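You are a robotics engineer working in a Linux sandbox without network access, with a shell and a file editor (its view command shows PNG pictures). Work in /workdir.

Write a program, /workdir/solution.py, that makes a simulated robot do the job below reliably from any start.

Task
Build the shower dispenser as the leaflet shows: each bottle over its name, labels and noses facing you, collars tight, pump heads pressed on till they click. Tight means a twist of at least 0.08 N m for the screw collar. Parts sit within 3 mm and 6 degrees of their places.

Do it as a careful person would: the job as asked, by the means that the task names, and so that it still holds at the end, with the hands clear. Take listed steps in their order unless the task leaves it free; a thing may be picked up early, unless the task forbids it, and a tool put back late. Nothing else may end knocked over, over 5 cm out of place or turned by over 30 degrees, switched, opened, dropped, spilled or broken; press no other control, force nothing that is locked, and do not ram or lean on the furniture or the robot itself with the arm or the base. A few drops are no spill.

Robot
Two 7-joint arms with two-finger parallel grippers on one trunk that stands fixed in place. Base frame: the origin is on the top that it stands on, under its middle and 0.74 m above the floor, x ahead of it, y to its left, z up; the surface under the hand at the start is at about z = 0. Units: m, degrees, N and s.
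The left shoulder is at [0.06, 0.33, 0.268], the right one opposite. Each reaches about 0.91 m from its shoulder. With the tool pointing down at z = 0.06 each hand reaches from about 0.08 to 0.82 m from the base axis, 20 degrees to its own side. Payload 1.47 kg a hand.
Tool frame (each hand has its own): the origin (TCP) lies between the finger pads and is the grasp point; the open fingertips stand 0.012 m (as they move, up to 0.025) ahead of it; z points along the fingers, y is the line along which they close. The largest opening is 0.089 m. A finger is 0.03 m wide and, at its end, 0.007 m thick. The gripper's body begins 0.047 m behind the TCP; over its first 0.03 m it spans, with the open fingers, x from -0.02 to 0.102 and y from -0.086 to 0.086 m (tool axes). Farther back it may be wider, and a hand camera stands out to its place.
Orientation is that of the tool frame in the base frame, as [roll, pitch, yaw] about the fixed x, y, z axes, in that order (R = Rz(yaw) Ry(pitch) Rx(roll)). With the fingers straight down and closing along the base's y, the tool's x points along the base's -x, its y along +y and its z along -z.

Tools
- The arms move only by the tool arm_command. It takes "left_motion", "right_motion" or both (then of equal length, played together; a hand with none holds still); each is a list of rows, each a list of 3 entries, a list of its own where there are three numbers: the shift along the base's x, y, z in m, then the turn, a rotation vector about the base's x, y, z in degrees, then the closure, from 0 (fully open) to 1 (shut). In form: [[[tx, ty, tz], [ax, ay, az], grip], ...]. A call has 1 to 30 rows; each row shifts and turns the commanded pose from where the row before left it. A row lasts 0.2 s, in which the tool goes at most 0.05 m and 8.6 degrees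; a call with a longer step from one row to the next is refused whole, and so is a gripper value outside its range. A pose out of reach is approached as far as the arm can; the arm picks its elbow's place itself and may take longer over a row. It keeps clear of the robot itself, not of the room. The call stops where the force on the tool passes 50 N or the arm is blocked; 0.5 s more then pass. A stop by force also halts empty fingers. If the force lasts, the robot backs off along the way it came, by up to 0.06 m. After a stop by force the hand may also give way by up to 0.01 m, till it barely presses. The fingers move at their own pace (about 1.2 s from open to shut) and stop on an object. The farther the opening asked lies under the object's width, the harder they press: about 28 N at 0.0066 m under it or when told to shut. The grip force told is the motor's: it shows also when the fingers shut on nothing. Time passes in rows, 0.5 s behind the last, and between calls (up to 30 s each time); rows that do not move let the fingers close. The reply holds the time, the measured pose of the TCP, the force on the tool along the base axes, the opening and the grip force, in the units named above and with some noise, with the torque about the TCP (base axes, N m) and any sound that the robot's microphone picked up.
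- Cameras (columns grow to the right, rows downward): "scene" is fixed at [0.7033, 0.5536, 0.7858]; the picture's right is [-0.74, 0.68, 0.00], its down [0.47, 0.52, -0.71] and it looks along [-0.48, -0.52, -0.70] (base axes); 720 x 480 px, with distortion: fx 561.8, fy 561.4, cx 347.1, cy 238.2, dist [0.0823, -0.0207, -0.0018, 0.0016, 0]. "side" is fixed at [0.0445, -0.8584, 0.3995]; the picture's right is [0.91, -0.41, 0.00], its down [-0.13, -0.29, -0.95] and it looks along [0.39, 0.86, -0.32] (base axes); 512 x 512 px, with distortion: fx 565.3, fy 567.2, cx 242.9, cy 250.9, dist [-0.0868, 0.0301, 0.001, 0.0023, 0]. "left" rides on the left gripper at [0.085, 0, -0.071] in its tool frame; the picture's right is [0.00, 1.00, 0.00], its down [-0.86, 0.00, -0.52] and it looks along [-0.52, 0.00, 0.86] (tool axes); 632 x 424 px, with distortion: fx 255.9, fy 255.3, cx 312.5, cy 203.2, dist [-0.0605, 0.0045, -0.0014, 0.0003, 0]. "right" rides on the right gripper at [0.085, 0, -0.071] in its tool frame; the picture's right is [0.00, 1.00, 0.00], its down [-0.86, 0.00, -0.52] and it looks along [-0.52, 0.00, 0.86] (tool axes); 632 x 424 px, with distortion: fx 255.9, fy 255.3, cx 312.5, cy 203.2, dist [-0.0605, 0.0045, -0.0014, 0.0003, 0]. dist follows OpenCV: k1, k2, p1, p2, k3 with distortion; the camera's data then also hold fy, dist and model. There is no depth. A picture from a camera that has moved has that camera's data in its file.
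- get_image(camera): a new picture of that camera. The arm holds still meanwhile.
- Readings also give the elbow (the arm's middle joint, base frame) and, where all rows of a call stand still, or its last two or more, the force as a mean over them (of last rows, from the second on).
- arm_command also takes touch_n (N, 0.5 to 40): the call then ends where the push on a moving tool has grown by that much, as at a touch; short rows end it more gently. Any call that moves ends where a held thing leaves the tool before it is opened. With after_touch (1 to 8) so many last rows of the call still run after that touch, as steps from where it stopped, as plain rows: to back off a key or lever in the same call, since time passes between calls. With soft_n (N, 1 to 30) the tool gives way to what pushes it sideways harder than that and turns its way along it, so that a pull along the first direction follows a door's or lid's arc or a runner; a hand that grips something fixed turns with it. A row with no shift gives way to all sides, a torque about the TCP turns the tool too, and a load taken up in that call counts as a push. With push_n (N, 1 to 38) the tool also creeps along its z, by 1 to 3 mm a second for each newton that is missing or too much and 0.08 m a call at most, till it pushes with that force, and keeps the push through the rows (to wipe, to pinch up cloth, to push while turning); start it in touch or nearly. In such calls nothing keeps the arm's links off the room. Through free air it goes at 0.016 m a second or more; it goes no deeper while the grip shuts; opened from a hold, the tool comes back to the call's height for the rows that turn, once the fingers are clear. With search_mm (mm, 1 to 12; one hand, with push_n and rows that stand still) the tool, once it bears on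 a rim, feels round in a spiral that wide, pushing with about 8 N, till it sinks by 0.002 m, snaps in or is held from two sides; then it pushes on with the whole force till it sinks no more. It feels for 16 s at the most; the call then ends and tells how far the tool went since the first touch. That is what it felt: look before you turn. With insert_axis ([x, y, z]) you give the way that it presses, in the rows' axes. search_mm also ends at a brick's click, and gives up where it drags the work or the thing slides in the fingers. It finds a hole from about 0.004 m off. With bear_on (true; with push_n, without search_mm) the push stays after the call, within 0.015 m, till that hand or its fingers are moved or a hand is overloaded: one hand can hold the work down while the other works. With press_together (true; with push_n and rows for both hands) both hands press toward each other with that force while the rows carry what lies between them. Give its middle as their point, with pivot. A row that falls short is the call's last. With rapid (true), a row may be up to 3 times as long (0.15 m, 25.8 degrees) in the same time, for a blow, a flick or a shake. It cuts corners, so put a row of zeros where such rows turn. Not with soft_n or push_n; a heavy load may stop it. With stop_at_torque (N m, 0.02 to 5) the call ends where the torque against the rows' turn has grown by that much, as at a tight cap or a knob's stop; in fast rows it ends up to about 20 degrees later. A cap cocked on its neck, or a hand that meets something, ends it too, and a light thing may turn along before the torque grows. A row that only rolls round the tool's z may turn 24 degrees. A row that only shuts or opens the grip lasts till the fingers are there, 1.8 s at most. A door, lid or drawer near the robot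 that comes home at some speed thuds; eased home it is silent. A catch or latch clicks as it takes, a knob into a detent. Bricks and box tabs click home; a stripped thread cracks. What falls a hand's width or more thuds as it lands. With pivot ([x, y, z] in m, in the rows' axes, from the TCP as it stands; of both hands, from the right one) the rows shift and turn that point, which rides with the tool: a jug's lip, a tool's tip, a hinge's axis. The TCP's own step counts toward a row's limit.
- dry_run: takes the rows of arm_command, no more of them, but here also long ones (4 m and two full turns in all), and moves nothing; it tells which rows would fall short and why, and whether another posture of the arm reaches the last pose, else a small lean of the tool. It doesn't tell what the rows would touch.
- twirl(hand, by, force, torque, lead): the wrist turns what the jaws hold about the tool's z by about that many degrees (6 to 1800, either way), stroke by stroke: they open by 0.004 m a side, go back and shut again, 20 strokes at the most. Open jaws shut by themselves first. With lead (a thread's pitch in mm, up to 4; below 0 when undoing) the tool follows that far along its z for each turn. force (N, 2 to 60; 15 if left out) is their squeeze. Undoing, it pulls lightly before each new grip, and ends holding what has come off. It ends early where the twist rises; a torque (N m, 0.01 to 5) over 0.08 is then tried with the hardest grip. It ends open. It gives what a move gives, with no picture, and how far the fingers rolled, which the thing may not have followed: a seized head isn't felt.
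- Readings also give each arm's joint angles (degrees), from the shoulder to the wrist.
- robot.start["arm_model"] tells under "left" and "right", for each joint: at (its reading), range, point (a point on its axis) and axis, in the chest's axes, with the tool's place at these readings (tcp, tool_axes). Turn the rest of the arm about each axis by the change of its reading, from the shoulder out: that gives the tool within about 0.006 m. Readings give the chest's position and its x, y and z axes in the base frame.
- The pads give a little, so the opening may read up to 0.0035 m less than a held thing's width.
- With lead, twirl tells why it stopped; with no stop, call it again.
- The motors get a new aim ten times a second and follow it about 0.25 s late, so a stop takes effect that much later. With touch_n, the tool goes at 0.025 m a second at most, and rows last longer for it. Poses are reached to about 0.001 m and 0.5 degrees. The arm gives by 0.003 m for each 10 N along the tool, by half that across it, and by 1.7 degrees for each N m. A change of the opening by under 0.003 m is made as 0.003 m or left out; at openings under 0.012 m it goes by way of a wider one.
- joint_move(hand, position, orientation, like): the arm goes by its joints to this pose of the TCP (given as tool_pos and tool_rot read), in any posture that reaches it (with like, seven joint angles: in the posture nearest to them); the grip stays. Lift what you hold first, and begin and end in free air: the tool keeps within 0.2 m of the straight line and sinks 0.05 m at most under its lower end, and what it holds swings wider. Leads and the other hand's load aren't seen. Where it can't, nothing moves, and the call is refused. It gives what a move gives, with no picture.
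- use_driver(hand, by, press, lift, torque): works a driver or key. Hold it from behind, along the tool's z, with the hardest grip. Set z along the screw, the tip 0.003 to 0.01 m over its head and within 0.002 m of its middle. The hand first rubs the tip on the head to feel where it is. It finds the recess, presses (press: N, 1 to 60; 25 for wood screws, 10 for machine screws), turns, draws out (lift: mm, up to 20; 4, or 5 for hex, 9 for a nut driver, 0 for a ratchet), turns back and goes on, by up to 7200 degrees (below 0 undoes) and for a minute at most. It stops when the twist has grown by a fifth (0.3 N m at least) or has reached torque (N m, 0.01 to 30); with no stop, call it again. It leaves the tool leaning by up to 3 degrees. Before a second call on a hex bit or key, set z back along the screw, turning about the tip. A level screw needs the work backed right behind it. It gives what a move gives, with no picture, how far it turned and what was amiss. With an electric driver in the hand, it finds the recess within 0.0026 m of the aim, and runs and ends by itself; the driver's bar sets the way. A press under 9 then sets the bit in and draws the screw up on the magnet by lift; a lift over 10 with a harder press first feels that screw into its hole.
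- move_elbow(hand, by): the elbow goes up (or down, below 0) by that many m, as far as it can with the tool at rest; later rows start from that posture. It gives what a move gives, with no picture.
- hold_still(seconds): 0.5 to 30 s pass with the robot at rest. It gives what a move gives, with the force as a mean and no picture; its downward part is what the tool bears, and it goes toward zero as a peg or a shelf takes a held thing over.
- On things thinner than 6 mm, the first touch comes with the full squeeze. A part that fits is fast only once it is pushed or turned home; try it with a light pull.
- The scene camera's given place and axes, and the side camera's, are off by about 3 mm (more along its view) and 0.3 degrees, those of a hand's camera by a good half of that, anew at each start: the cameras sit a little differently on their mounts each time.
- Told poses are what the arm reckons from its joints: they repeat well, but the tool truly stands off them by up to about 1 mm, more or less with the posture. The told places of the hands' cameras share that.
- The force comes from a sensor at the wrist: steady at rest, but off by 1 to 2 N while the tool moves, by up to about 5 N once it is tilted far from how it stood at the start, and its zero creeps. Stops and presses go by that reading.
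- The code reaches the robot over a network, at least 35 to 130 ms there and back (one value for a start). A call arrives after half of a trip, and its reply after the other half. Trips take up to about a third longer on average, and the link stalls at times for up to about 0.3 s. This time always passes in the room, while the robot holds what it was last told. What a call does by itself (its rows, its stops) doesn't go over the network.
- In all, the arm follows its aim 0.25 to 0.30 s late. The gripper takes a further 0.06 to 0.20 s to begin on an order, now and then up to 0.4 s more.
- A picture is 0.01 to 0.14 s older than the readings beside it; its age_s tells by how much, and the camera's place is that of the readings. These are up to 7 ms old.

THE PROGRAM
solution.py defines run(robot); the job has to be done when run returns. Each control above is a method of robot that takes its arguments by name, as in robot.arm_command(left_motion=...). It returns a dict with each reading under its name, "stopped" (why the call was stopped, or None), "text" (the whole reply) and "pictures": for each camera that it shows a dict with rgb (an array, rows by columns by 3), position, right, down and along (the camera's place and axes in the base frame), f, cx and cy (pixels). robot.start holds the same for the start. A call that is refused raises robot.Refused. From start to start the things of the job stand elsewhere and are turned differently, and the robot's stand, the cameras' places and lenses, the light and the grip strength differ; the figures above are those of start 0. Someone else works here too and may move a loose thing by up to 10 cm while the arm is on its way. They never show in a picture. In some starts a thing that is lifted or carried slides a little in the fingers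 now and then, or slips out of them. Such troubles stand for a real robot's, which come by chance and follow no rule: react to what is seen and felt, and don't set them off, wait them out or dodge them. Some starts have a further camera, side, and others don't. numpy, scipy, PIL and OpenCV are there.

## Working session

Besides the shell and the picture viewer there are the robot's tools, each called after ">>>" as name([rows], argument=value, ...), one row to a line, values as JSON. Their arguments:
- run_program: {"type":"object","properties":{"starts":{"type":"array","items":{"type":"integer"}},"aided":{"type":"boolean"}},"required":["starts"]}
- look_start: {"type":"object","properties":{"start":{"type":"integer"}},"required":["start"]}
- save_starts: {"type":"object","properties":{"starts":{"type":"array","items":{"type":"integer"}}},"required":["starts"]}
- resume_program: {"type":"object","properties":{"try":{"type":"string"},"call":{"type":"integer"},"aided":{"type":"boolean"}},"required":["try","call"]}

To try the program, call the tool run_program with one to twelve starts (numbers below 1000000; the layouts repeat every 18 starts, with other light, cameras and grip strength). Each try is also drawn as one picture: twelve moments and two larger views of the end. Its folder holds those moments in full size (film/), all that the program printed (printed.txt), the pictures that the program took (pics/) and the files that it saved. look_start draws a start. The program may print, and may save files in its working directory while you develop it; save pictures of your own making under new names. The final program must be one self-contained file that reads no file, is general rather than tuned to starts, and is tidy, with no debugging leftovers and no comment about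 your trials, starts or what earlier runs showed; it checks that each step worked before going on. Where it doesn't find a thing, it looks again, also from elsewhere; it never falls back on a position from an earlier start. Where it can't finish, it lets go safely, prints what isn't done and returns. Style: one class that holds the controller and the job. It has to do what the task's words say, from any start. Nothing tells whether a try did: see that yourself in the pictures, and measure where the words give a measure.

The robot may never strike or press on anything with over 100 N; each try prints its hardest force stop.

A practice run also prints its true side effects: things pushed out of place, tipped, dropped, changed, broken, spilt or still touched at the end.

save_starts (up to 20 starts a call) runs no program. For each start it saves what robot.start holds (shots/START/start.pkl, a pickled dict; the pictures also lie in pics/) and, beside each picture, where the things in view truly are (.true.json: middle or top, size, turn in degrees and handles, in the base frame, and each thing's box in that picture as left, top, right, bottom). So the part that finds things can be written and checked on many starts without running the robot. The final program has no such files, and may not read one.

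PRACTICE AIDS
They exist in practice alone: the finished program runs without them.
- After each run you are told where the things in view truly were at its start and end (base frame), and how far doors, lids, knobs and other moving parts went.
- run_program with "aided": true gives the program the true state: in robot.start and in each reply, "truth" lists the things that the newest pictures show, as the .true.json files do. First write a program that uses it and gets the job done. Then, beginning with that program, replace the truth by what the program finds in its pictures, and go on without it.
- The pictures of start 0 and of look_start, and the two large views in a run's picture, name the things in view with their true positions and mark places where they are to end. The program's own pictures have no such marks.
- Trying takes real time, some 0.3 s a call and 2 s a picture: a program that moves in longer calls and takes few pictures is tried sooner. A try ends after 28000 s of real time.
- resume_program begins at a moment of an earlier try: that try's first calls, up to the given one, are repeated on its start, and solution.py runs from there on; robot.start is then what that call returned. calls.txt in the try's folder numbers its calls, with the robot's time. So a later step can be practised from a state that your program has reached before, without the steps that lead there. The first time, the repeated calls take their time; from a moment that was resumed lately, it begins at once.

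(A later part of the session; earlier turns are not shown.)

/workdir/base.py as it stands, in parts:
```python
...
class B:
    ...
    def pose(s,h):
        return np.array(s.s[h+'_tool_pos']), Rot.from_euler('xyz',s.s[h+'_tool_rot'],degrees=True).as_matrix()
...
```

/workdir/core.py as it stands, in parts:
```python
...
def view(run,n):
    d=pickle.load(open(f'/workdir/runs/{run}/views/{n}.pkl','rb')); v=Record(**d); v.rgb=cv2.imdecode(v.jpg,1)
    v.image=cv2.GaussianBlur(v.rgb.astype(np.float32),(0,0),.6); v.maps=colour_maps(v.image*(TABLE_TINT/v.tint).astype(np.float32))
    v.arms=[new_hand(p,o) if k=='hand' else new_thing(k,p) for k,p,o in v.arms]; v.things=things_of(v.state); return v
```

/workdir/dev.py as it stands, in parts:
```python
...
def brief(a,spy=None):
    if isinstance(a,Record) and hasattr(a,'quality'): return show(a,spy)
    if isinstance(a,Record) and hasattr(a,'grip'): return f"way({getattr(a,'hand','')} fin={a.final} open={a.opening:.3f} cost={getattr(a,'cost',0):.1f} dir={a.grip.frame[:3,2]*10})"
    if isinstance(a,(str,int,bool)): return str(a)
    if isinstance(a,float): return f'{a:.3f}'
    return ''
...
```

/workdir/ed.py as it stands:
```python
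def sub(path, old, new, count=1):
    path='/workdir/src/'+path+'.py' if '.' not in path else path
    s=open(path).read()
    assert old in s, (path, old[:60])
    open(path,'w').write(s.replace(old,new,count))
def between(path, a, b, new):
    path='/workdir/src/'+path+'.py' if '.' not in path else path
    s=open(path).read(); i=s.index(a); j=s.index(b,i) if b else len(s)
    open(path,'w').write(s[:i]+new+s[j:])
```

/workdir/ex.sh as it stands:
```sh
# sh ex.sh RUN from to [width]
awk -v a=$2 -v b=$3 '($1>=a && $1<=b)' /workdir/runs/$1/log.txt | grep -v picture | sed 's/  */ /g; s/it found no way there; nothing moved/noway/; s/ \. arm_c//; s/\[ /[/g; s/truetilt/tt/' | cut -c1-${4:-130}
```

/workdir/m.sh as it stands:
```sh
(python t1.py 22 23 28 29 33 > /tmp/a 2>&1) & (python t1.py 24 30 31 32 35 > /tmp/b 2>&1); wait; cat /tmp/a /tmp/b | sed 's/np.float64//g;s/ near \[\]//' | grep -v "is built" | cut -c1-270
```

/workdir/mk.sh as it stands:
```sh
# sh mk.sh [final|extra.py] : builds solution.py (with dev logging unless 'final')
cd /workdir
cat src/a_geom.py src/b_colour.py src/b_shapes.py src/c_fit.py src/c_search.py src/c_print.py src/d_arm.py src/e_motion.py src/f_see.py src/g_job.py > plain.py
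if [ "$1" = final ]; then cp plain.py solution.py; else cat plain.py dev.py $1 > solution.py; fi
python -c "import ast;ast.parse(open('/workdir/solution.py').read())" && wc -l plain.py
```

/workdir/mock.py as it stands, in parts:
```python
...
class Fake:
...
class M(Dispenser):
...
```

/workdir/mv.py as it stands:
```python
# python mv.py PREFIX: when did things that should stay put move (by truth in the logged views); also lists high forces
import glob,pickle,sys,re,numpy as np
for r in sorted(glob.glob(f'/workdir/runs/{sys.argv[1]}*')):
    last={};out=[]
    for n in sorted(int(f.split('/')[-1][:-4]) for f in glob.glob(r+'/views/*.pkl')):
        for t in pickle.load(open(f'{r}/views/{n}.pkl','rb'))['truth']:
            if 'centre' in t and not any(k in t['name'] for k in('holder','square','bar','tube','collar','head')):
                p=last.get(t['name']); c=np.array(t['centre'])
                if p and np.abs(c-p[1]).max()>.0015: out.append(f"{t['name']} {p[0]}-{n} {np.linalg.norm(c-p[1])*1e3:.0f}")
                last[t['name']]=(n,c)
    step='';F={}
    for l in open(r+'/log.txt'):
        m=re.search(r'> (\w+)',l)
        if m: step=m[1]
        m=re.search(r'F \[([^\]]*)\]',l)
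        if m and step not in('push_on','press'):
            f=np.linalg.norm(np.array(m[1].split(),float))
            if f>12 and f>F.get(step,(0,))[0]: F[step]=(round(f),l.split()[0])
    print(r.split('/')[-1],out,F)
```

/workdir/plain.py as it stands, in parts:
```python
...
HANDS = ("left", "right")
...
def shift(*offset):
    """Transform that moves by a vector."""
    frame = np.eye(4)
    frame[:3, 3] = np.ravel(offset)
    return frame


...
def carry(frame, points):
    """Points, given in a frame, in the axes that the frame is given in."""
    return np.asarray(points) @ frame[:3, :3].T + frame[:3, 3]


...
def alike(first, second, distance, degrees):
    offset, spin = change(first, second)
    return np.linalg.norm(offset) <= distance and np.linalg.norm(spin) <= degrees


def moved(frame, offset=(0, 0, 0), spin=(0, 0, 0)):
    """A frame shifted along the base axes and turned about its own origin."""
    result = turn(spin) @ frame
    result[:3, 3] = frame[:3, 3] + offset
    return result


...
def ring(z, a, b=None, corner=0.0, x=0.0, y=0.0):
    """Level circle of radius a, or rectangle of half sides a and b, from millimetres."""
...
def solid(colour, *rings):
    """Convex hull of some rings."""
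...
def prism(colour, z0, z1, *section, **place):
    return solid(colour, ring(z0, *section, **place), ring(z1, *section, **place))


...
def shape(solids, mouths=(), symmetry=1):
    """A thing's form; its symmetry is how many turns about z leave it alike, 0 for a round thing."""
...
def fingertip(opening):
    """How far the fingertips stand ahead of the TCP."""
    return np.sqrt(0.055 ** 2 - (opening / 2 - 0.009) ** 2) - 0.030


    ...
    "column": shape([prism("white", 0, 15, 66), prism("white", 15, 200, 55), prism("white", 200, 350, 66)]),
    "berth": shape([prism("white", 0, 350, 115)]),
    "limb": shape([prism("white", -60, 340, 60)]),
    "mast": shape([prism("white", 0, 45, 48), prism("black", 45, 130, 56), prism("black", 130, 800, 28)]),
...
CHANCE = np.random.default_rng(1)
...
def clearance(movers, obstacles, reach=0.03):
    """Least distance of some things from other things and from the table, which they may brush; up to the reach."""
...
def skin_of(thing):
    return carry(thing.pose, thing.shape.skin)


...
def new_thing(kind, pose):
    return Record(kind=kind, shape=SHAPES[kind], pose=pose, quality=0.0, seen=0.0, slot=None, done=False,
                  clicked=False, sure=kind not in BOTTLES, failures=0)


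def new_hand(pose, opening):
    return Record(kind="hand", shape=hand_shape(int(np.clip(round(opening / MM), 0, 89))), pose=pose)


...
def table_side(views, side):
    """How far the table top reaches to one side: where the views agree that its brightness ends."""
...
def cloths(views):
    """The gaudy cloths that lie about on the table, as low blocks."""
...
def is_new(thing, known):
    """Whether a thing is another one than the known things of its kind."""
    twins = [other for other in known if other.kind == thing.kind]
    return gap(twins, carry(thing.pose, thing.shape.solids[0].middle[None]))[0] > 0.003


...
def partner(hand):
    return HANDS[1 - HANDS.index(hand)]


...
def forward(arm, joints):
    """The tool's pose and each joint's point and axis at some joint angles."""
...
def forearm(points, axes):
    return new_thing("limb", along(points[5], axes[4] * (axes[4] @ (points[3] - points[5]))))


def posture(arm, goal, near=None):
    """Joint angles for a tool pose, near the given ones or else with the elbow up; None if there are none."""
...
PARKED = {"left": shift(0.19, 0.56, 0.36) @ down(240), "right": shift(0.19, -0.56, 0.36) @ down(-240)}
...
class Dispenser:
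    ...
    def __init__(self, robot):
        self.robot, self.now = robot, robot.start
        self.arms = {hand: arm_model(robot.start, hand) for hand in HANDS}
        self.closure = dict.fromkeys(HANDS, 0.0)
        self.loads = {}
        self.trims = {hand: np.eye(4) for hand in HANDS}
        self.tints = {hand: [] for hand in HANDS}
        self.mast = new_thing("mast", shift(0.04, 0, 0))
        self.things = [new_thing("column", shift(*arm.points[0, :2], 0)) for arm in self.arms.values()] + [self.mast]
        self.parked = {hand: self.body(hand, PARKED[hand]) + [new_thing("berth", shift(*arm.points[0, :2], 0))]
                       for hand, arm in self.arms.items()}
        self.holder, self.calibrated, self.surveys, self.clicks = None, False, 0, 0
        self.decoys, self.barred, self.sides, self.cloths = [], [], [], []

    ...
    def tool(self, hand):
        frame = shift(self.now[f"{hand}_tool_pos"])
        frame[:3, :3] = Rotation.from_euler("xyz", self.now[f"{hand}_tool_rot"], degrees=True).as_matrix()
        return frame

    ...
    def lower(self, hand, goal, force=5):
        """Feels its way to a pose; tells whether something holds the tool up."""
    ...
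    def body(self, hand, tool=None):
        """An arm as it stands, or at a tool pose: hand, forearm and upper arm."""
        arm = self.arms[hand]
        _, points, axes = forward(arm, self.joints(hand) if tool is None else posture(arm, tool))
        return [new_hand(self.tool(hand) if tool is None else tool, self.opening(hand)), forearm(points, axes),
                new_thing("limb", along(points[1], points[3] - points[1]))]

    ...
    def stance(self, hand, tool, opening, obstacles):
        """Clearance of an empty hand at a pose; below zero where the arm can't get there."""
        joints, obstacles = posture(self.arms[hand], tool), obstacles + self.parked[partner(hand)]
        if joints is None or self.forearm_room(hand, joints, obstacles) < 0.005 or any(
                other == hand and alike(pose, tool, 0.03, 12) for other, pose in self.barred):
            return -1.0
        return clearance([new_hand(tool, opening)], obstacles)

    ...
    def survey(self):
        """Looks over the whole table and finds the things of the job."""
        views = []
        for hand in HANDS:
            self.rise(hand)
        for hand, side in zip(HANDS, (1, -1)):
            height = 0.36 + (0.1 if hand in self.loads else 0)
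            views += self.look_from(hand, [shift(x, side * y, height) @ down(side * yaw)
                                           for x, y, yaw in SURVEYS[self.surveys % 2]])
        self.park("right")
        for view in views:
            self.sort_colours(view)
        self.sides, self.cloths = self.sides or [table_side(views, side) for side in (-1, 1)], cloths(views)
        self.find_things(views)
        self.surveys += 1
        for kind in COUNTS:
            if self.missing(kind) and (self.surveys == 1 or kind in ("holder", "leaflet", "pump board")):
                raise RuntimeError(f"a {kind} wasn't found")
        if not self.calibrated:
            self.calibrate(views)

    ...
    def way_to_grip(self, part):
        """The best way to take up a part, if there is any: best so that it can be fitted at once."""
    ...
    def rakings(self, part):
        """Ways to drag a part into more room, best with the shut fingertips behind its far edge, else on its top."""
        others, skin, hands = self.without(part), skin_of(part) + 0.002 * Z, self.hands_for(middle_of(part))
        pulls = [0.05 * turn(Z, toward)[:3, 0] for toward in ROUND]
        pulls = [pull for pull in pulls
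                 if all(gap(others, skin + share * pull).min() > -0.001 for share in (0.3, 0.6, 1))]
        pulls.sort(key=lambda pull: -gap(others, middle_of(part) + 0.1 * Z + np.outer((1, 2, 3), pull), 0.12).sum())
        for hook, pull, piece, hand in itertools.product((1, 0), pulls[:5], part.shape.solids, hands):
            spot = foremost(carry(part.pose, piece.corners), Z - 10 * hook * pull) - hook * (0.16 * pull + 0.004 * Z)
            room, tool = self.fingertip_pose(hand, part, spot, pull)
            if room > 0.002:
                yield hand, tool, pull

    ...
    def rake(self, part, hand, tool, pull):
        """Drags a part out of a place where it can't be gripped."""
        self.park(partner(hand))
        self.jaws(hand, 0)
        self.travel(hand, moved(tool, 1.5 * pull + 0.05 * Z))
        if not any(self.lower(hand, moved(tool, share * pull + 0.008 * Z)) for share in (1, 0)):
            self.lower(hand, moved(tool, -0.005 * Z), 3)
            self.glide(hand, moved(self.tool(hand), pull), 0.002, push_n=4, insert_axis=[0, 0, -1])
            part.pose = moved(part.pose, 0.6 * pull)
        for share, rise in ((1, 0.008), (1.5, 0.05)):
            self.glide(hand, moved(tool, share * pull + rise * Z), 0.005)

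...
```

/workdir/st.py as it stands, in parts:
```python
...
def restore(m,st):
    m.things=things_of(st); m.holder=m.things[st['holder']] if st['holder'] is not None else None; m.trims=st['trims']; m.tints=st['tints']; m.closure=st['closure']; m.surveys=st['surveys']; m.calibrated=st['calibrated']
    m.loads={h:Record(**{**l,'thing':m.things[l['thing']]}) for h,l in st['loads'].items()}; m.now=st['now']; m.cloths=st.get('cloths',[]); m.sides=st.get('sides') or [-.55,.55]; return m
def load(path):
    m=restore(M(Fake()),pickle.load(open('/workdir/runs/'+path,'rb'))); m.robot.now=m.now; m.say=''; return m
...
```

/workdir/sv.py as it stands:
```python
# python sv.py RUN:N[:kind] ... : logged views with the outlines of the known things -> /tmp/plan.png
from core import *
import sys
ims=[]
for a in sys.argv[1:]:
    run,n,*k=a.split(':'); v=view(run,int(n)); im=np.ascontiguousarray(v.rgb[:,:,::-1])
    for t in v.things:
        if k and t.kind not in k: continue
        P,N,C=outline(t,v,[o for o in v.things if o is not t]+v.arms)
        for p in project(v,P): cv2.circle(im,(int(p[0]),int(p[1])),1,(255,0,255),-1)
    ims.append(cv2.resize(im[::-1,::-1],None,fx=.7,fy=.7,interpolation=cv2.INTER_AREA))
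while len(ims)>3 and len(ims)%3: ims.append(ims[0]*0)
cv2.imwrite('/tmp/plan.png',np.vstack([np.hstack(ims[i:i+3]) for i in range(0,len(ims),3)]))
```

```bash
cd /workdir && cat > ta.py <<'E'
from ed import *
sub('b_shapes','''    "berth": shape([prism("white", 0, 350, 115)]),
''','''    # The room round an arm's column that the other hand keeps out of, and that its own hand keeps out of.
    "berth": shape([prism("white", 0, 350, 115)]),
    "guard": shape([solid("white", ring(0, 54), ring(20, 73), ring(50, 83), ring(75, 83), ring(115, 72))]),
''')
sub('e_motion','''        self.things = [new_thing("column", shift(*arm.points[0, :2], 0)) for arm in self.arms.values()] + [self.mast]
        self.parked = {hand: self.body(hand, PARKED[hand]) + [new_thing("berth", shift(*arm.points[0, :2], 0))]
                       for hand, arm in self.arms.items()}
''','''        feet = {hand: shift(*arm.points[0, :2], 0) for hand, arm in self.arms.items()}
        self.things = [new_thing("column", foot) for foot in feet.values()] + [self.mast]
        self.off_limits = {hand: self.body(other, PARKED[other]) + [new_thing("berth", feet[other]),
                                                                    new_thing("guard", feet[hand])]
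                           for hand, other in (HANDS, HANDS[::-1])}
''')
sub('e_motion','obstacles + self.parked[partner(hand)]','obstacles + self.off_limits[hand]')
E
python ta.py; grep -n "\.parked" src/*.py *.py | grep -v "^plain\|^solution"; sh mk.sh; cat > ta.py <<'E'
from st import *
for n in (643,1094):
  for f in (0,2):
    m=load(f'028_start185/state_fail{n}.pkl'); p=[t for t in m.things if t.kind=='head' and t.slot is None][0]; p.failures=f
    t0=time.time(); w=m.way_to_grip(p); print(n,f,brief(w) if w else None,time.time()-t0)
  for k in range(2):
    r=next(m.rakings(p),None)
    if r: print(' rake',r[0],r[1][:3,3]*1e3,'tip',carry(r[1],fingertip(0)*Z)*1e3,'z',r[1][:3,2]*10,'x',r[1][:3,0]*10,r[2]*1e3,'axis',p.pose[:3,3]*1e3,time.time()-t0)
E
python ta.py; sh ex.sh 028_start185 943 955 150;  sh ex.sh 028_start185 969 978 150
```

```text
ta.py:8:        self.parked = {hand: self.body(hand, PARKED[hand]) + [new_thing("berth", shift(*arm.points[0, :2], 0))]
ta.py:16:sub('e_motion','obstacles + self.parked[partner(hand)]','obstacles + self.off_limits[hand]')
2128 plain.py
643 0 None 13.387850761413574
643 2 None 12.821456909179688
 rake right [ 154.7 -286.    35.6] tip [ 142.8 -300.4   20.2] z [-4.9 -5.9 -6.4] x [-3.9  8.1 -4.5] [12.9 48.3  0. ] axis [ 144.8 -318.3   22. ] 20.42411732673645
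 rake right [ 153.9 -286.1   36. ] tip [ 143.5 -300.8   19.7] z [-4.3 -6.  -6.7] x [ 4.4 -7.9  4.3] [12.9 48.3  0. ] axis [ 144.8 -318.3   22. ] 29.136014223098755
1094 0 None 13.040210247039795
1094 2 None 13.132756233215332
 rake right [ 148.5 -269.7   30.7] tip [ 131.2 -267.    13.9] z [-7.1  1.1 -6.9] x [0.9 9.9 0.7] [ 35.4 -35.4   0. ] axis [ 137.9 -326.6   21.6] 33.86619782447815
 rake right [ 149.  -274.2   30.9] tip [ 132.3 -268.5   14.2] z [-6.9  2.4 -6.9] x [-2.5 -9.6 -0.8] [ 43.3 -25.    0. ] axis [ 137.9 -326.6   21.6] 44.17988562583923
 943 2163 < study cpu2 head [145.3 -302.9 11. ] y0.0 t180.0 q0.64 ERR [0.3 0.1 -0. ] dy0.0 tt 180 
 943 2163 < way_to_grip cpu15 
 943 2163 > rake head [145.3 -302.9 11. ] y0.0 t180.0 q0.64 right
 944 2182 r p [195.9 -405. 207.1] F [0.1 -1.1 -0.3] o 0.0 
 945 2185 . joint r p [175.6 -273.9 116.9] F [-0.4 -0.1 -0.2] o 0.0 
 946 2186 r p [176.1 -272.8 77.6] F [-0.5 -0.3 -0.2] o 0.0 
 947 2192 r {'touch_n': 5} p [168.2 -298.3 35.6] F [-0.5 -0.3 -0.2] o 0.0 
 948 2198 r {'touch_n': 5} p [164. -314.5 35.8] F [-0.6 -0.1 -0.2] o 0.0 
 949 2202 r {'touch_n': 5} p [164. -314.5 35.8] F [-0.7 -0.1 -0.1] o 0.0 
 950 2206 r {'touch_n': 3} p [164. -314.5 35.8] F [-0.7 0. -0.1] o 0.0 
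 951 2210 r {'touch_n': 3} p [164. -314.5 35.8] F [-0.6 0. -0.1] o 0.0 
 952 2216 r {'push_n': 4} p [176.4 -268.4 21.8] F [-2.2 -3.2 6.3] o 0.0 
 953 2218 r p [168.8 -297.1 33.8] F [-0.5 0. -0.1] o 0.0 
 954 2221 r p [176.2 -272.6 78.3] F [-0.5 -0.2 -0.2] o 0.0 
 954 2221 > study head [153. -273.9 11. ] y0.0 t180.0 q0.64
 955 2225 r p [176.3 -272.9 330.5] F [-0.7 -0.2 -0.2] o 0.0 
 969 2244 < study cpu7 head [139.4 -311.4 10.5] y-5.6 t180.0 q0.58 ERR [-0.6 0.6 -0.5] dy0.4 tt 180 
 969 2244 < way_to_grip cpu14 
 969 2244 > rake head [139.4 -311.4 10.5] y-5.6 t180.0 q0.58 right
 970 2267 r p [188.9 -238.8 205. ] F [-0.1 -1.1 -0.2] o 0.0 
 971 2270 . joint r p [208.6 -359.3 129.9] F [-0.8 -0.7 -0.4] o 0.0 
 972 2271 r p [208.4 -358.2 89.6] F [-1.1 -0.4 -0.5] o 0.0 
 973 2277 r {'touch_n': 5} p [186.2 -345.8 47.4] F [-0.9 -0.7 -0.5] o 0.0 
 974 2282 r {'touch_n': 5} p [169.6 -336.7 47.8] F [-1. -0.7 -0.4] o 0.0 
 975 2286 r {'touch_n': 5} p [169.6 -336.7 47.8] F [-1. -0.7 -0.5] o 0.0 
 976 2290 r {'touch_n': 3} p [169.6 -336.7 47.8] F [-1.1 -0.7 -0.5] o 0.0 
 977 2294 r {'touch_n': 3} p [169.6 -336.7 47.8] F [-0.9 -0.7 -0.6] o 0.0 
 978 2300 r {'push_n': 4} p [212.1 -361.4 24.1] F [-0.8 -0.8 -0.6] o 0.0 
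```

```bash
cd /workdir && cat > ta.py <<'E'
from ed import *
sub('g_job','''        for hook, pull, piece, hand in itertools.product((1, 0), pulls[:5], part.shape.solids, hands):
''','''        options = list(itertools.product((1, 0), pulls[:5], part.shape.solids, hands))
        if part.failures > 3:
            CHANCE.shuffle(options)
        for hook, pull, piece, hand in options:
''')
sub('g_job','''        if not any(self.lower(hand, moved(tool, share * pull + 0.008 * Z)) for share in (1, 0)):
''','''        above = moved(tool, 0.008 * Z)
        touched = self.lower(hand, moved(above, pull)) or self.lower(hand, above)
        if not touched and alike(self.tool(hand), above, 0.004, 5):
''')
E
python ta.py; sh mk.sh; awk 'length>120' src/*.py; python mv.py 028; for r in 178 182 189 191; do echo == $r; grep "!! " runs/028_start$r/log.txt | cut -c1-130; done; timeout 500 sh m.sh | grep -v '^  '
```

```text
2133 plain.py
028_start178 ['dispenser leaflet 477-482 2'] {'slide_holder': (17, '93')}
028_start182 [] {'slide_holder': (15, '64'), 'aim_nose': (29, '771')}
028_start183 [] {}
028_start184 [] {'aim_nose': (29, '556')}
028_start185 ['pump board 943-959 2', 'pump board 1595-1611 4'] {'slide_holder': (16, '70')}
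028_start186 [] {}
028_start187 [] {'slide_holder': (14, '65')}
028_start188 [] {'slide_holder': (16, '56')}
028_start189 [] {'slide_holder': (15, '56')}
028_start190 [] {}
028_start191 ['dispenser leaflet 202-211 2', 'orange towel 254-263 29'] {'aim_nose': (30, '714')}
028_start192 [] {}
== 178
  34    85   !! calibrate the holder isn't where it was
 172   406   !! insert the cream slipped out of the left hand
 366   800   !! insert the pump slipped out of the right hand
 438   944   !! study no camera gets a close view of the pump
== 182
 491  1252   !! take the left arm finds no free way
== 189
 169   395   !! insert the brown slipped out of the left hand
== 191
 207   470   !! take the left hand didn't get hold of a green
```

```bash
cd /workdir && cat m.sh; pkill -f t1.py; (sh m.sh > /tmp/m.txt 2>&1 &); sh ex.sh 028_start191 196 208 150; sh ex.sh 028_start191 250 266 130; sh ex.sh 028_start182 484 492 150; sh ex.sh 028_start178 472 484 150
```

```text
(python t1.py 22 23 28 29 33 > /tmp/a 2>&1) & (python t1.py 24 30 31 32 35 > /tmp/b 2>&1); wait; cat /tmp/a /tmp/b | sed 's/np.float64//g;s/ near \[\]//' | grep -v "is built" | cut -c1-270
 196 449 . joint l p [391.5 193.5 124.9] F [-0.6 -0.1 -1.4] o 88.7 
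 198 453 . joint l p [352. 233.3 124.8] F [-0.7 0.1 -1.3] o 88.7 
 199 453 < study cpu2 green [371.3 195.1 22.6] y-162.7 t90.1 q0.54 ERR [-0.7 1.1 -0.4] dy39.3 tt 90 
 199 453 < way_to_grip cpu0 way(left fin=False open=0.070 cost=8.5 dir=[8.2 0. -5.7])
 199 453 > take green [371.3 195.1 22.6] y-162.7 t90.1 q0.54 way(left fin=False open=0.070 cost=8.5 dir=[8.2 0. -5.7])
 200 457 l p [351.9 233.2 124.8] F [-0.5 0.2 -1.1] o 70.0 
 201 458 . joint l p [385.2 161.4 91.1] F [-0.8 0. -1. ] o 70.0 
 202 458 < measure d [-0.4 -0.1 -0. ] [0. -0. 0.1] q0.53 green [371. 195.1 22.5] y-162.7 t90.1 q0.54 ERR [-1. 1.1 -0.5] dy39.3 tt 90
 203 459 l p [382.1 168. 83.8] F [-0.4 0.1 -0.9] o 70.0 
 204 464 l {'touch_n': 5} p [374. 189.2 47.4] F [-0.4 0.1 -1.1] o 70.0 stopped in row 23 (left hand): the force on the tool changed by as much as was 
 205 467 l {'touch_n': 5} p [370.3 196. 38.4] F [-0.8 0.3 -0.8] o 70.0 stopped in row 9 (left hand): the force on the tool changed by as much as was a
 206 468 l p [370.4 195.8 38.4] F [-0.8 0.2 -0.6] o 70.0 
 207 470 l p [385.5 162. 91.9] F [-0.5 0. -1. ] o 70.0 
 207 470 !! take the left hand didn't get hold of a green
 207 470 > survey
 208 473 l p [385.2 162.4 329.9] F [-0.4 0.2 -0.8] o 70.0 
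 250 547 . joint l p [387.9 257.7 162.1] F [-0.5 -0.2 -1. ] o 46.1 
 251 550 l p [425.9 380.4 283.2] F [-0.1 0.2 -1.4] o 46.1 
 252 551 . joint l p [426.2 380.1 282.7] F [-0.2 0.2 -1.2] o 46.1 
 253 553 l p [426.4 380.1 122.2] F [-0.6 0.3 -0.7] o 46.1 
 254 553 < check_load q0.55 d [0.5 0.4 0.3] [0.1 -0.1 -0. ] green [419.8 369.4 107.8] y-119.8 t0.1 q0.53 ERR [-0.2 0.4 -0.2] dy0.2
 255 556 l {'touch_n': 4} p [426.5 380.1 107.2] F [-0.6 0.6 -1. ] o 46.1 
 256 559 l {'touch_n': 4} p [426.5 380.6 82.1] F [-0.6 0.4 -0.2] o 46.1 stopped in row 15 (left hand): the force on the tool chang
 257 560 l {'touch_n': 4} p [426.2 379.8 82. ] F [-0.3 0.6 -0.7] o 46.1 stopped in row 3 (left hand): the force on the tool change
 258 562 l p [426.2 379.9 82. ] F [-0.2 0.7 -0.8] o 55.9 
 259 564 l p [460.9 440.5 82.8] F [-0.6 -0.1 -0.3] o 55.9 
 259 564 > study green [419.4 369.2 67.6] y-120.2 t0.1 q0.53
 260 568 l p [461.6 440.3 328.9] F [-0.2 0.6 -1. ] o 55.9 
 261 570 l p [461.6 440.3 328.9] F [-0.1 0.3 -1. ] o 88.7 
 262 572 . joint l p [378.9 345.4 179.1] F [0.1 0.3 -1. ] o 88.7 
 264 576 . joint l p [466.4 368.6 219.1] F [-0.4 0.6 -0.9] o 88.7 
 265 577 l p [465.6 369.1 179.5] F [-0.2 0.1 -1.3] o 88.7 
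 484 1243 l p [486.7 275.4 330.4] F [0.2 -0.1 -0.6] o 47.2 
 485 1243 REFUSED joint_move noway
 486 1246 . joint l p [349.8 150.4 399.8] F [0.3 -0.2 -0.4] o 47.2 
 487 1246 REFUSED joint_move noway
 488 1248 . joint l p [352.6 405.5 382.9] F [0.3 0. -0.3] o 47.2 
 489 1250 . joint l p [189.6 560.8 359.5] F [0.1 -0.1 -0.4] o 47.2 
 490 1252 . joint l p [487.3 274.6 300. ] F [0.3 0.1 -0.3] o 47.2 
 491 1252 REFUSED joint_move noway
 491 1252 !! take the left arm finds no free way
 491 1252 > survey
 492 1253 l p [487.1 275.3 330.8] F [0.1 0.1 -0.6] o 47.2 
 472 1016 l p [409.6 94.7 136.6] F [0.6 -0.1 0. ] o 88.3 
 473 1016 < study cpu3 pump [367.2 6.7 6.7] y-30.6 t85.5 q0.55 ERR [0.2 -0.3 -1.3] dy0.0 tt 86 
 473 1016 < way_to_grip cpu2 way(left fin=False open=0.025 cost=7.8 dir=[-9.6 2.6 -0.9])
 473 1016 > take pump [367.2 6.7 6.7] y-30.6 t85.5 q0.55 way(left fin=False open=0.025 cost=7.8 dir=[-9.6 2.6 -0.9])
 474 1022 l p [409.4 94.8 136.9] F [0.3 0.1 -0.1] o 24.8 
 475 1023 . joint l p [389. 27.4 139. ] F [0.5 0.2 -0.4] o 24.8 
 476 1024 l p [389.1 28.1 98.6] F [0.3 0.1 -0.2] o 24.8 
 477 1024 < measure d [-0. 0.1 0. ] [-0. 0. 0.1] q0.46 pump [367.3 6.8 6.7] y-30.5 t85.5 q0.55 ERR [0.3 -0.2 -1.3] dy0.0 tt 86
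 478 1025 l p [388.1 28.6 88.8] F [0. 0.2 -0.2] o 24.8 
 479 1032 l {'touch_n': 5} p [379.6 30.5 31.7] F [0.8 -0.3 -0.2] o 24.8 stopped in row 30 (left hand): the force on the tool changed by as much as was
 480 1034 l p [379.3 30.8 31.4] F [0.1 0.3 -0.1] o 15.1 
 481 1037 l p [379.5 31.4 166.2] F [0.4 0.2 -0.6] o 15.1 
 481 1037 > hand_over left
 482 1037 < check_load q0.46 d [0.1 -0. 0.2] [0. -0.1 0.3] pump [366.8 7.8 141.5] y-30.4 t85.6 q0.55 ERR [-0.2 -0.2 -0.5] dy0.0 tt 86
 483 1039 l p [379.8 31.1 205.9] F [0.1 0.3 -0.5] o 15.1 
 484 1045 l p [334.7 26.1 341.6] F [-0.5 0.9 0.1] o 15.1 
```

```bash
cd /workdir && python mv.py 02 | grep -i "towel\|shirt" | cut -c1-150; cat > ta.py <<'E'
from st import *
for n in (199,254,263,266):
    try: v=view('028_start191',n)
    except Exception as e: continue
    print(n,[(t['name'],t.get('centre'),t.get('size'),t.get('yaw')) for t in v.truth if 'towel' in t['name']])
m=restore(M(Fake()),view('028_start191',254).state)
for c in m.cloths: print(c.shape.corners.min(0)*1e3,c.shape.corners.max(0)*1e3)
T=m.tool('left'); T[:3,3]=(.4609,.4405,.0828); print(T[:3,:3]*10); H=new_hand(T,.056); sk=skin_of(H); print(sk[sk[:,2].argmin()]*1e3, clearance([H],m.cloths))
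j=posture(m.arms['left'],T); L=forearm(*forward(m.arms['left'],j)[1:]); sk=skin_of(L); print(sk[sk[:,2].argmin()]*1e3)
E
python ta.py; python sv.py 028_start191:8:cream 028_start191:263:green 028_start191:266:green
```

```text
020_start105 ['yellow t-shirt 84-93 6', 'dispenser leaflet 381-388 158', 'pump board 381-388 9'] {}
020_start51 ['yellow t-shirt 51-60 4'] {'slide_holder': (14, '87')}
022_start105 ['yellow t-shirt 55-79 5'] {}
024_start141 ['yellow t-shirt 55-76 5'] {}
025_start141 ['yellow t-shirt 55-82 5'] {}
026_start159 ['yellow t-shirt 50-55 2', 'yellow t-shirt 55-84 10'] {}
027_start177 ['yellow t-shirt 58-81 3'] {'aim_nose': (29, '736')}
028_start191 ['dispenser leaflet 202-211 2', 'orange towel 254-263 29'] {'aim_nose': (30, '714')}
199 []
254 [('orange towel', [0.534, 0.513, 0.025], None, None)]
263 [('orange towel', [0.548, 0.538, 0.02], None, None)]
266 [('orange towel', [0.548, 0.538, 0.02], None, None)]
[ 400. -440.    0.] [ 600. -220.   60.]
[[-0.  -8.7 -5. ]
 [ 0.   5.  -8.7]
 [10.  -0.  -0. ]]
[482.3 519.4  20.8] 0.022267155048646334
[561.  671.6  66.7]Traceback (most recent call last):
  File "/workdir/mv.py", line 12, in <module>
    for l in open(r+'/log.txt'):
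             ~~~~^^^^^^^^^^^^^^
FileNotFoundError: [Errno 2] No such file or directory: '/workdir/runs/029_start185/log.txt'
Traceback (most recent call last):
  File "/workdir/sv.py", line 6, in <module>
    run,n,*k=a.split(':'); v=view(run,int(n)); im=np.ascontiguousarray(v.rgb[:,:,::-1])
                             ~~~~^^^^^^^^^^^^
  File "/workdir/core.py", line 41, in view
    d=pickle.load(open(f'/workdir/runs/{run}/views/{n}.pkl','rb')); v=Record(**d); v.rgb=cv2.imdecode(v.jpg,1)
                  ~~~~^^^^^^^^^^^^^^^^^^^^^^^^^^^^^^^^^^^^^^^^^^^
FileNotFoundError: [Errno 2] No such file or directory: '/workdir/runs/028_start191/views/8.pkl'
```

```bash
cd /workdir && cat > ta.py <<'E'
from st import *
import glob
miss=[]
for d in sorted(glob.glob('runs/02[3-8]_start*')):
    st=pickle.load(open(d+'/state_calibrate.pkl','rb'))
    s=[np.round(np.r_[c.shape.corners.min(0)[:2],c.shape.corners.max(0)[:2]]*100).astype(int).tolist() for c in st['cloths']]
    if len(s)!=2 or d[5:8]=='028': print(d[5:],int(d.split('start')[1])%18,s)
E
python ta.py; ls runs/028_start191/views | sort -n | head -10 | tr '\n' ' '; cat src/b_colour.py | cut -c1-130
```

```text
027_start173 11 [[40, -45, 60, -22]]
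028_start178 16 [[40, -44, 60, -23], [46, 39, 65, 56]]
028_start182 2 [[40, -57, 59, -32], [45, 32, 62, 51]]
028_start183 3 [[40, -55, 60, -32], [45, 31, 61, 53]]
028_start184 4 [[45, -60, 62, -36], [49, 26, 66, 48]]
028_start185 5 [[45, -52, 63, -28], [49, 35, 67, 57]]
028_start186 6 [[49, -61, 66, -37], [54, 25, 74, 47]]
028_start187 7 [[40, -50, 59, -27], [44, 36, 61, 58]]
028_start188 8 [[49, -62, 68, -37], [54, 25, 74, 46]]
028_start189 9 [[49, -58, 64, -36], [54, 25, 74, 46]]
028_start190 10 [[45, -62, 60, -41], [48, 20, 69, 43]]
028_start191 11 [[40, -46, 60, -22], [45, 41, 60, 61]]
028_start192 12 [[49, -62, 66, -42], [54, 20, 75, 43]]
5.pkl 7.pkl 9.pkl 11.pkl 13.pkl 17.pkl 19.pkl 21.pkl 23.pkl 25.pkl # Weights of a quadratic classifier over two hues and the brightness of a pixel.
COLOURS = {
    "green": (-1.6, -12.3, 3.3, 6.4, -1.4, -0.0, -13.2, -10.3, -12.7, -12.4),
    "cream": (-2.0, 1.2, 5.2, 9.2, -9.1, -4.6, -5.4, -3.1, -8.7, -13.7),
    "brown": (-6.6, 10.6, -13.9, 4.1, 6.8, -0.9, 2.2, 5.7, 16.5, -6.3),
    "gold": (-11.7, -7.2, -1.5, 3.3, 7.0, 9.1, 1.4, 2.7, -7.5, 13.5),
    "black": (1.2, 0.0, -8.2, -9.7, -5.5, -3.8, -6.8, 8.2, -1.8, -3.6),
    "slate": (2.0, -4.3, -11.1, -4.8, -3.8, -4.0, -3.2, 11.4, -2.1, -3.2),
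    "wood": (-5.0, 7.9, -13.7, 8.4, -2.6, 2.1, -0.9, 16.3, -0.5, 11.1),
    "board": (-3.0, 10.2, -8.3, -2.3, -4.3, -23.8, -2.0, 30.1, 16.0, -11.7),
    "white": (0.4, -0.8, 2.3, 3.0, -3.7, -18.6, -3.4, 0.2, 0.1, -17.7),
}


def colour_maps(image):
    """For each colour of the job, how likely (0 to 255) each pixel is to have it."""
    total = image.sum(2) + 45
    a, b = 10 * (image[..., 0] - image[..., 1]) / total, 10 * (image[..., 1] - image[..., 2]) / total
    c = np.sqrt(image.mean(2) / 64) - 1.3
    terms = np.stack([np.ones_like(a), a, b, c, a * a, b * b, c * c, a * b, a * c, b * c], -1)
    logits = terms @ np.array(list(COLOURS.values()) + [(0,) * 10], np.float32).T
    odds = np.exp(logits - logits.max(2, keepdims=True))
    odds /= odds.sum(2, keepdims=True)
    maps = {name: odds[..., index] for index, name in enumerate(COLOURS)}
    maps["white"] = maps["cream"] = maps["white"] + maps["cream"]
    maps["black"] = maps["slate"] = maps["black"] + maps["slate"]
    maps["gaudy"] = np.clip((image[..., 0] - 1.4 * image[..., 2]) / 80, 0, 1)
    light = image.mean(2) + 10
    maps["dark"] = np.maximum(maps["black"], np.clip(3 - 3.3 * light / cv2.GaussianBlur(light, (0, 0), 6), 0, 1))
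    return {name: (255 * chance).astype(np.uint8) for name, chance in maps.items()}
```

```bash
cd /workdir && cat > ta.py <<'E'
from ed import *
sub('f_see','''        self.sides, self.cloths = self.sides or [table_side(views, side) for side in (-1, 1)], cloths(views)
''','''        self.sides = self.sides or [table_side(views, side) for side in (-1, 1)]
        self.cloths += [cloth for cloth in cloths(views) if is_new(cloth, self.cloths)]
''')
E
python ta.py; rm -rf runs/029_start185; sleep 420; cat /tmp/m.txt
```

```text
(no output)
```

```bash
cd /workdir && sleep 100; cat /tmp/m.txt | grep -v '^  '; cat /tmp/a /tmp/b | cut -c1-200 | head -30; ps aux | grep python | head
```

```text
22  Hr3/3 grL0 brL0 crL7*s crL0 baL2 puR1 puR0 puR0 coR5[6s] coR3[3s] coR1 heR1 heR2 heR18*[7s]P heR5* bad 22 sim 1565 cpu 89
23  ? Hr18/18 ? grL0 crL0 brL0 baL3 puR1 puR0 puR0 coR3[3s] coR2 coR4[3s] heR1 heR1 heR21*[3s]P heR7*[3s] bad 0 sim 1546 cpu 152
28  Hr7/7 crL0 grL18*P grR10*s grL0 brL8*s brR0 baL1 puR0 puR0 puR1 coR2 coR2 coR7*[5s]s coR0 heR2 heR1 heR2 bad 0 sim 1678 cpu 81
29  Hl5/5 brL2 crL1 grL10*s grL0 baL3 puR0 puR0 puR0 coR3[3s] coR3 coR4 heR1 heR2 heR2 bad 0 sim 1477 cpu 57
33  ? Hl6/6 ? brL0 grL0 crL0 baL3 puR1 puR1 puR0 coR3 coR2 coR3 heR20*[9s]P heR0 heR1 heR2 bad 0 sim 1523 cpu 101
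24  ? Hr14/14 ? grL0 crL0 brL9*s brL0 baL1 puR1 puR0 puR0 coR2 coR2 coR4 heR1 heR1 heR22*P heR6* bad 0 sim 1612 cpu 95
30  Hr25/25 brL0 grL0 crL0 baL1 puR1 puR1 puR1 coR1 coR2 coR3 heR3 heR3 heR5* bad 0 sim 1488 cpu 91
31  Hl16/16 grL0 crL0 brL0 baL1 puR1 puR0 puR0 coR3[3s] coR2 coR1 heR2 heR1 heR6* bad 0 sim 1451 cpu 60
32  Hr19/19 crL0 grL6*s grL0 brL8*s brR0 baL1 puR0 puR0 puR0 coR4[4s] coR2 coR3 heR1 heR1 heR1 bad 0 sim 1557 cpu 92
35  Hr8/8 crL0 brL0 grL0 baL1 puR1 puR0 puR1 coR2 coR2 coR2 heR2 heR1 heR5* bad 0 sim 1470 cpu 81
The dispenser is built.
22  Hr3/3 grL0 brL0 crL7*s crL0 baL2 puR1 puR0 puR0 coR5[6s] coR3[3s] coR1 heR1 heR2 heR18*[7s]P heR5* bad 22 sim 1565 cpu 89
The dispenser is built.
23  ? Hr18/18 ? grL0 crL0 brL0 baL3 puR1 puR0 puR0 coR3[3s] coR2 coR4[3s] heR1 heR1 heR21*[3s]P heR7*[3s] bad 0 sim 1546 cpu 152
The dispenser is built.
28  Hr7/7 crL0 grL18*P grR10*s grL0 brL8*s brR0 baL1 puR0 puR0 puR1 coR2 coR2 coR7*[5s]s coR0 heR2 heR1 heR2 bad 0 sim 1678 cpu 81
The dispenser is built.
29  Hl5/5 brL2 crL1 grL10*s grL0 baL3 puR0 puR0 puR0 coR3[3s] coR3 coR4 heR1 heR2 heR2 bad 0 sim 1477 cpu 57
The dispenser is built.
33  ? Hl6/6 ? brL0 grL0 crL0 baL3 puR1 puR1 puR0 coR3 coR2 coR3 heR20*[9s]P heR0 heR1 heR2 bad 0 sim 1523 cpu 101
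The dispenser is built.
24  ? Hr14/14 ? grL0 crL0 brL9*s brL0 baL1 puR1 puR0 puR0 coR2 coR2 coR4 heR1 heR1 heR22*P heR6* bad 0 sim 1612 cpu 95
The dispenser is built.
30  Hr25/25 brL0 grL0 crL0 baL1 puR1 puR1 puR1 coR1 coR2 coR3 heR3 heR3 heR5* bad 0 sim 1488 cpu 91
The dispenser is built.
31  Hl16/16 grL0 crL0 brL0 baL1 puR1 puR0 puR0 coR3[3s] coR2 coR1 heR2 heR1 heR6* bad 0 sim 1451 cpu 60
The dispenser is built.
32  Hr19/19 crL0 grL6*s grL0 brL8*s brR0 baL1 puR0 puR0 puR0 coR4[4s] coR2 coR3 heR1 heR1 heR1 bad 0 sim 1557 cpu 92
The dispenser is built.
35  Hr8/8 crL0 brL0 grL0 baL1 puR1 puR0 puR1 coR2 coR2 coR2 heR2 heR1 heR5* bad 0 sim 1470 cpu 81
agent    13253  0.0  0.0   4320  2636 ?        S    13:02   0:00 grep python
```

```bash
cd /workdir && sh mk.sh final && awk 'length>120' solution.py; cp solution.py final_v1.py; sed -n 1,40p solution.py; grep -n "open(\|pickle\|truth\|import \|print(" solution.py; grep -n "#" solution.py
```

```text
2134 plain.py
"""Builds the shower dispenser: holder, bottles, locking bar, pumps, collars and pump heads.

Every thing is modelled as a few convex solids. The same solids give the outlines that are fitted to
the hand cameras' pictures and the clearances by which grasps and paths are chosen.
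"""
import functools
import itertools
from types import SimpleNamespace as Record

import cv2
import numpy as np
from scipy import ndimage
from scipy.spatial import ConvexHull
from scipy.spatial.transform import Rotation

MM = 0.001
HANDS = ("left", "right")
X, Y, Z = np.eye(3)


def shift(*offset):
    """Transform that moves by a vector."""
    frame = np.eye(4)
    frame[:3, 3] = np.ravel(offset)
    return frame


def turn(axis, degrees=1.0):
    """Transform that turns about an axis through the origin."""
    frame = np.eye(4)
    frame[:3, :3] = cv2.Rodrigues(np.asarray(axis, float) * np.radians(degrees))[0]
    return frame


def inverse(frame):
    return np.linalg.inv(frame)


def carry(frame, points):
    """Points, given in a frame, in the axes that the frame is given in."""
6:import functools
7:import itertools
8:from types import SimpleNamespace as Record
10:import cv2
11:import numpy as np
12:from scipy import ndimage
13:from scipy.spatial import ConvexHull
14:from scipy.spatial.transform import Rotation
2117:                print(f"Trouble: {trouble}.")
2121:        print(f"Not fitted: {', '.join(left)}." if left else "The dispenser is built.")
2130:                print(f"Trouble: {trouble}.")
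152:# Weights of a quadratic classifier over two hues and the brightness of a pixel.
213:# The bottles in the order of their names on the holder, and their pockets' places in millimetres.
240:    # The room round an arm's column that the other hand keeps out of, and that its own hand keeps out of.
252:# Patches that give a thing away: colour, width, heights over the table, and how many are followed up.
908:# Pitch, roll and sideways shift of the rough grips on a small part.
988:# Tool poses out of the way, empty and loaded, and one from which there is a free way to most others.
992:# Two rounds of looks over the table, taken in turn: x, y and yaw of the left hand, mirrored for the right.
1000:# The height at which a part first comes to rest, and the heights over that from which it is aimed.
1005:# The way of a raking fingertip: share of the pull, and height.
1030:    # Moving
1262:    # Seeing
1516:    # Handling
1802:    # The job
```

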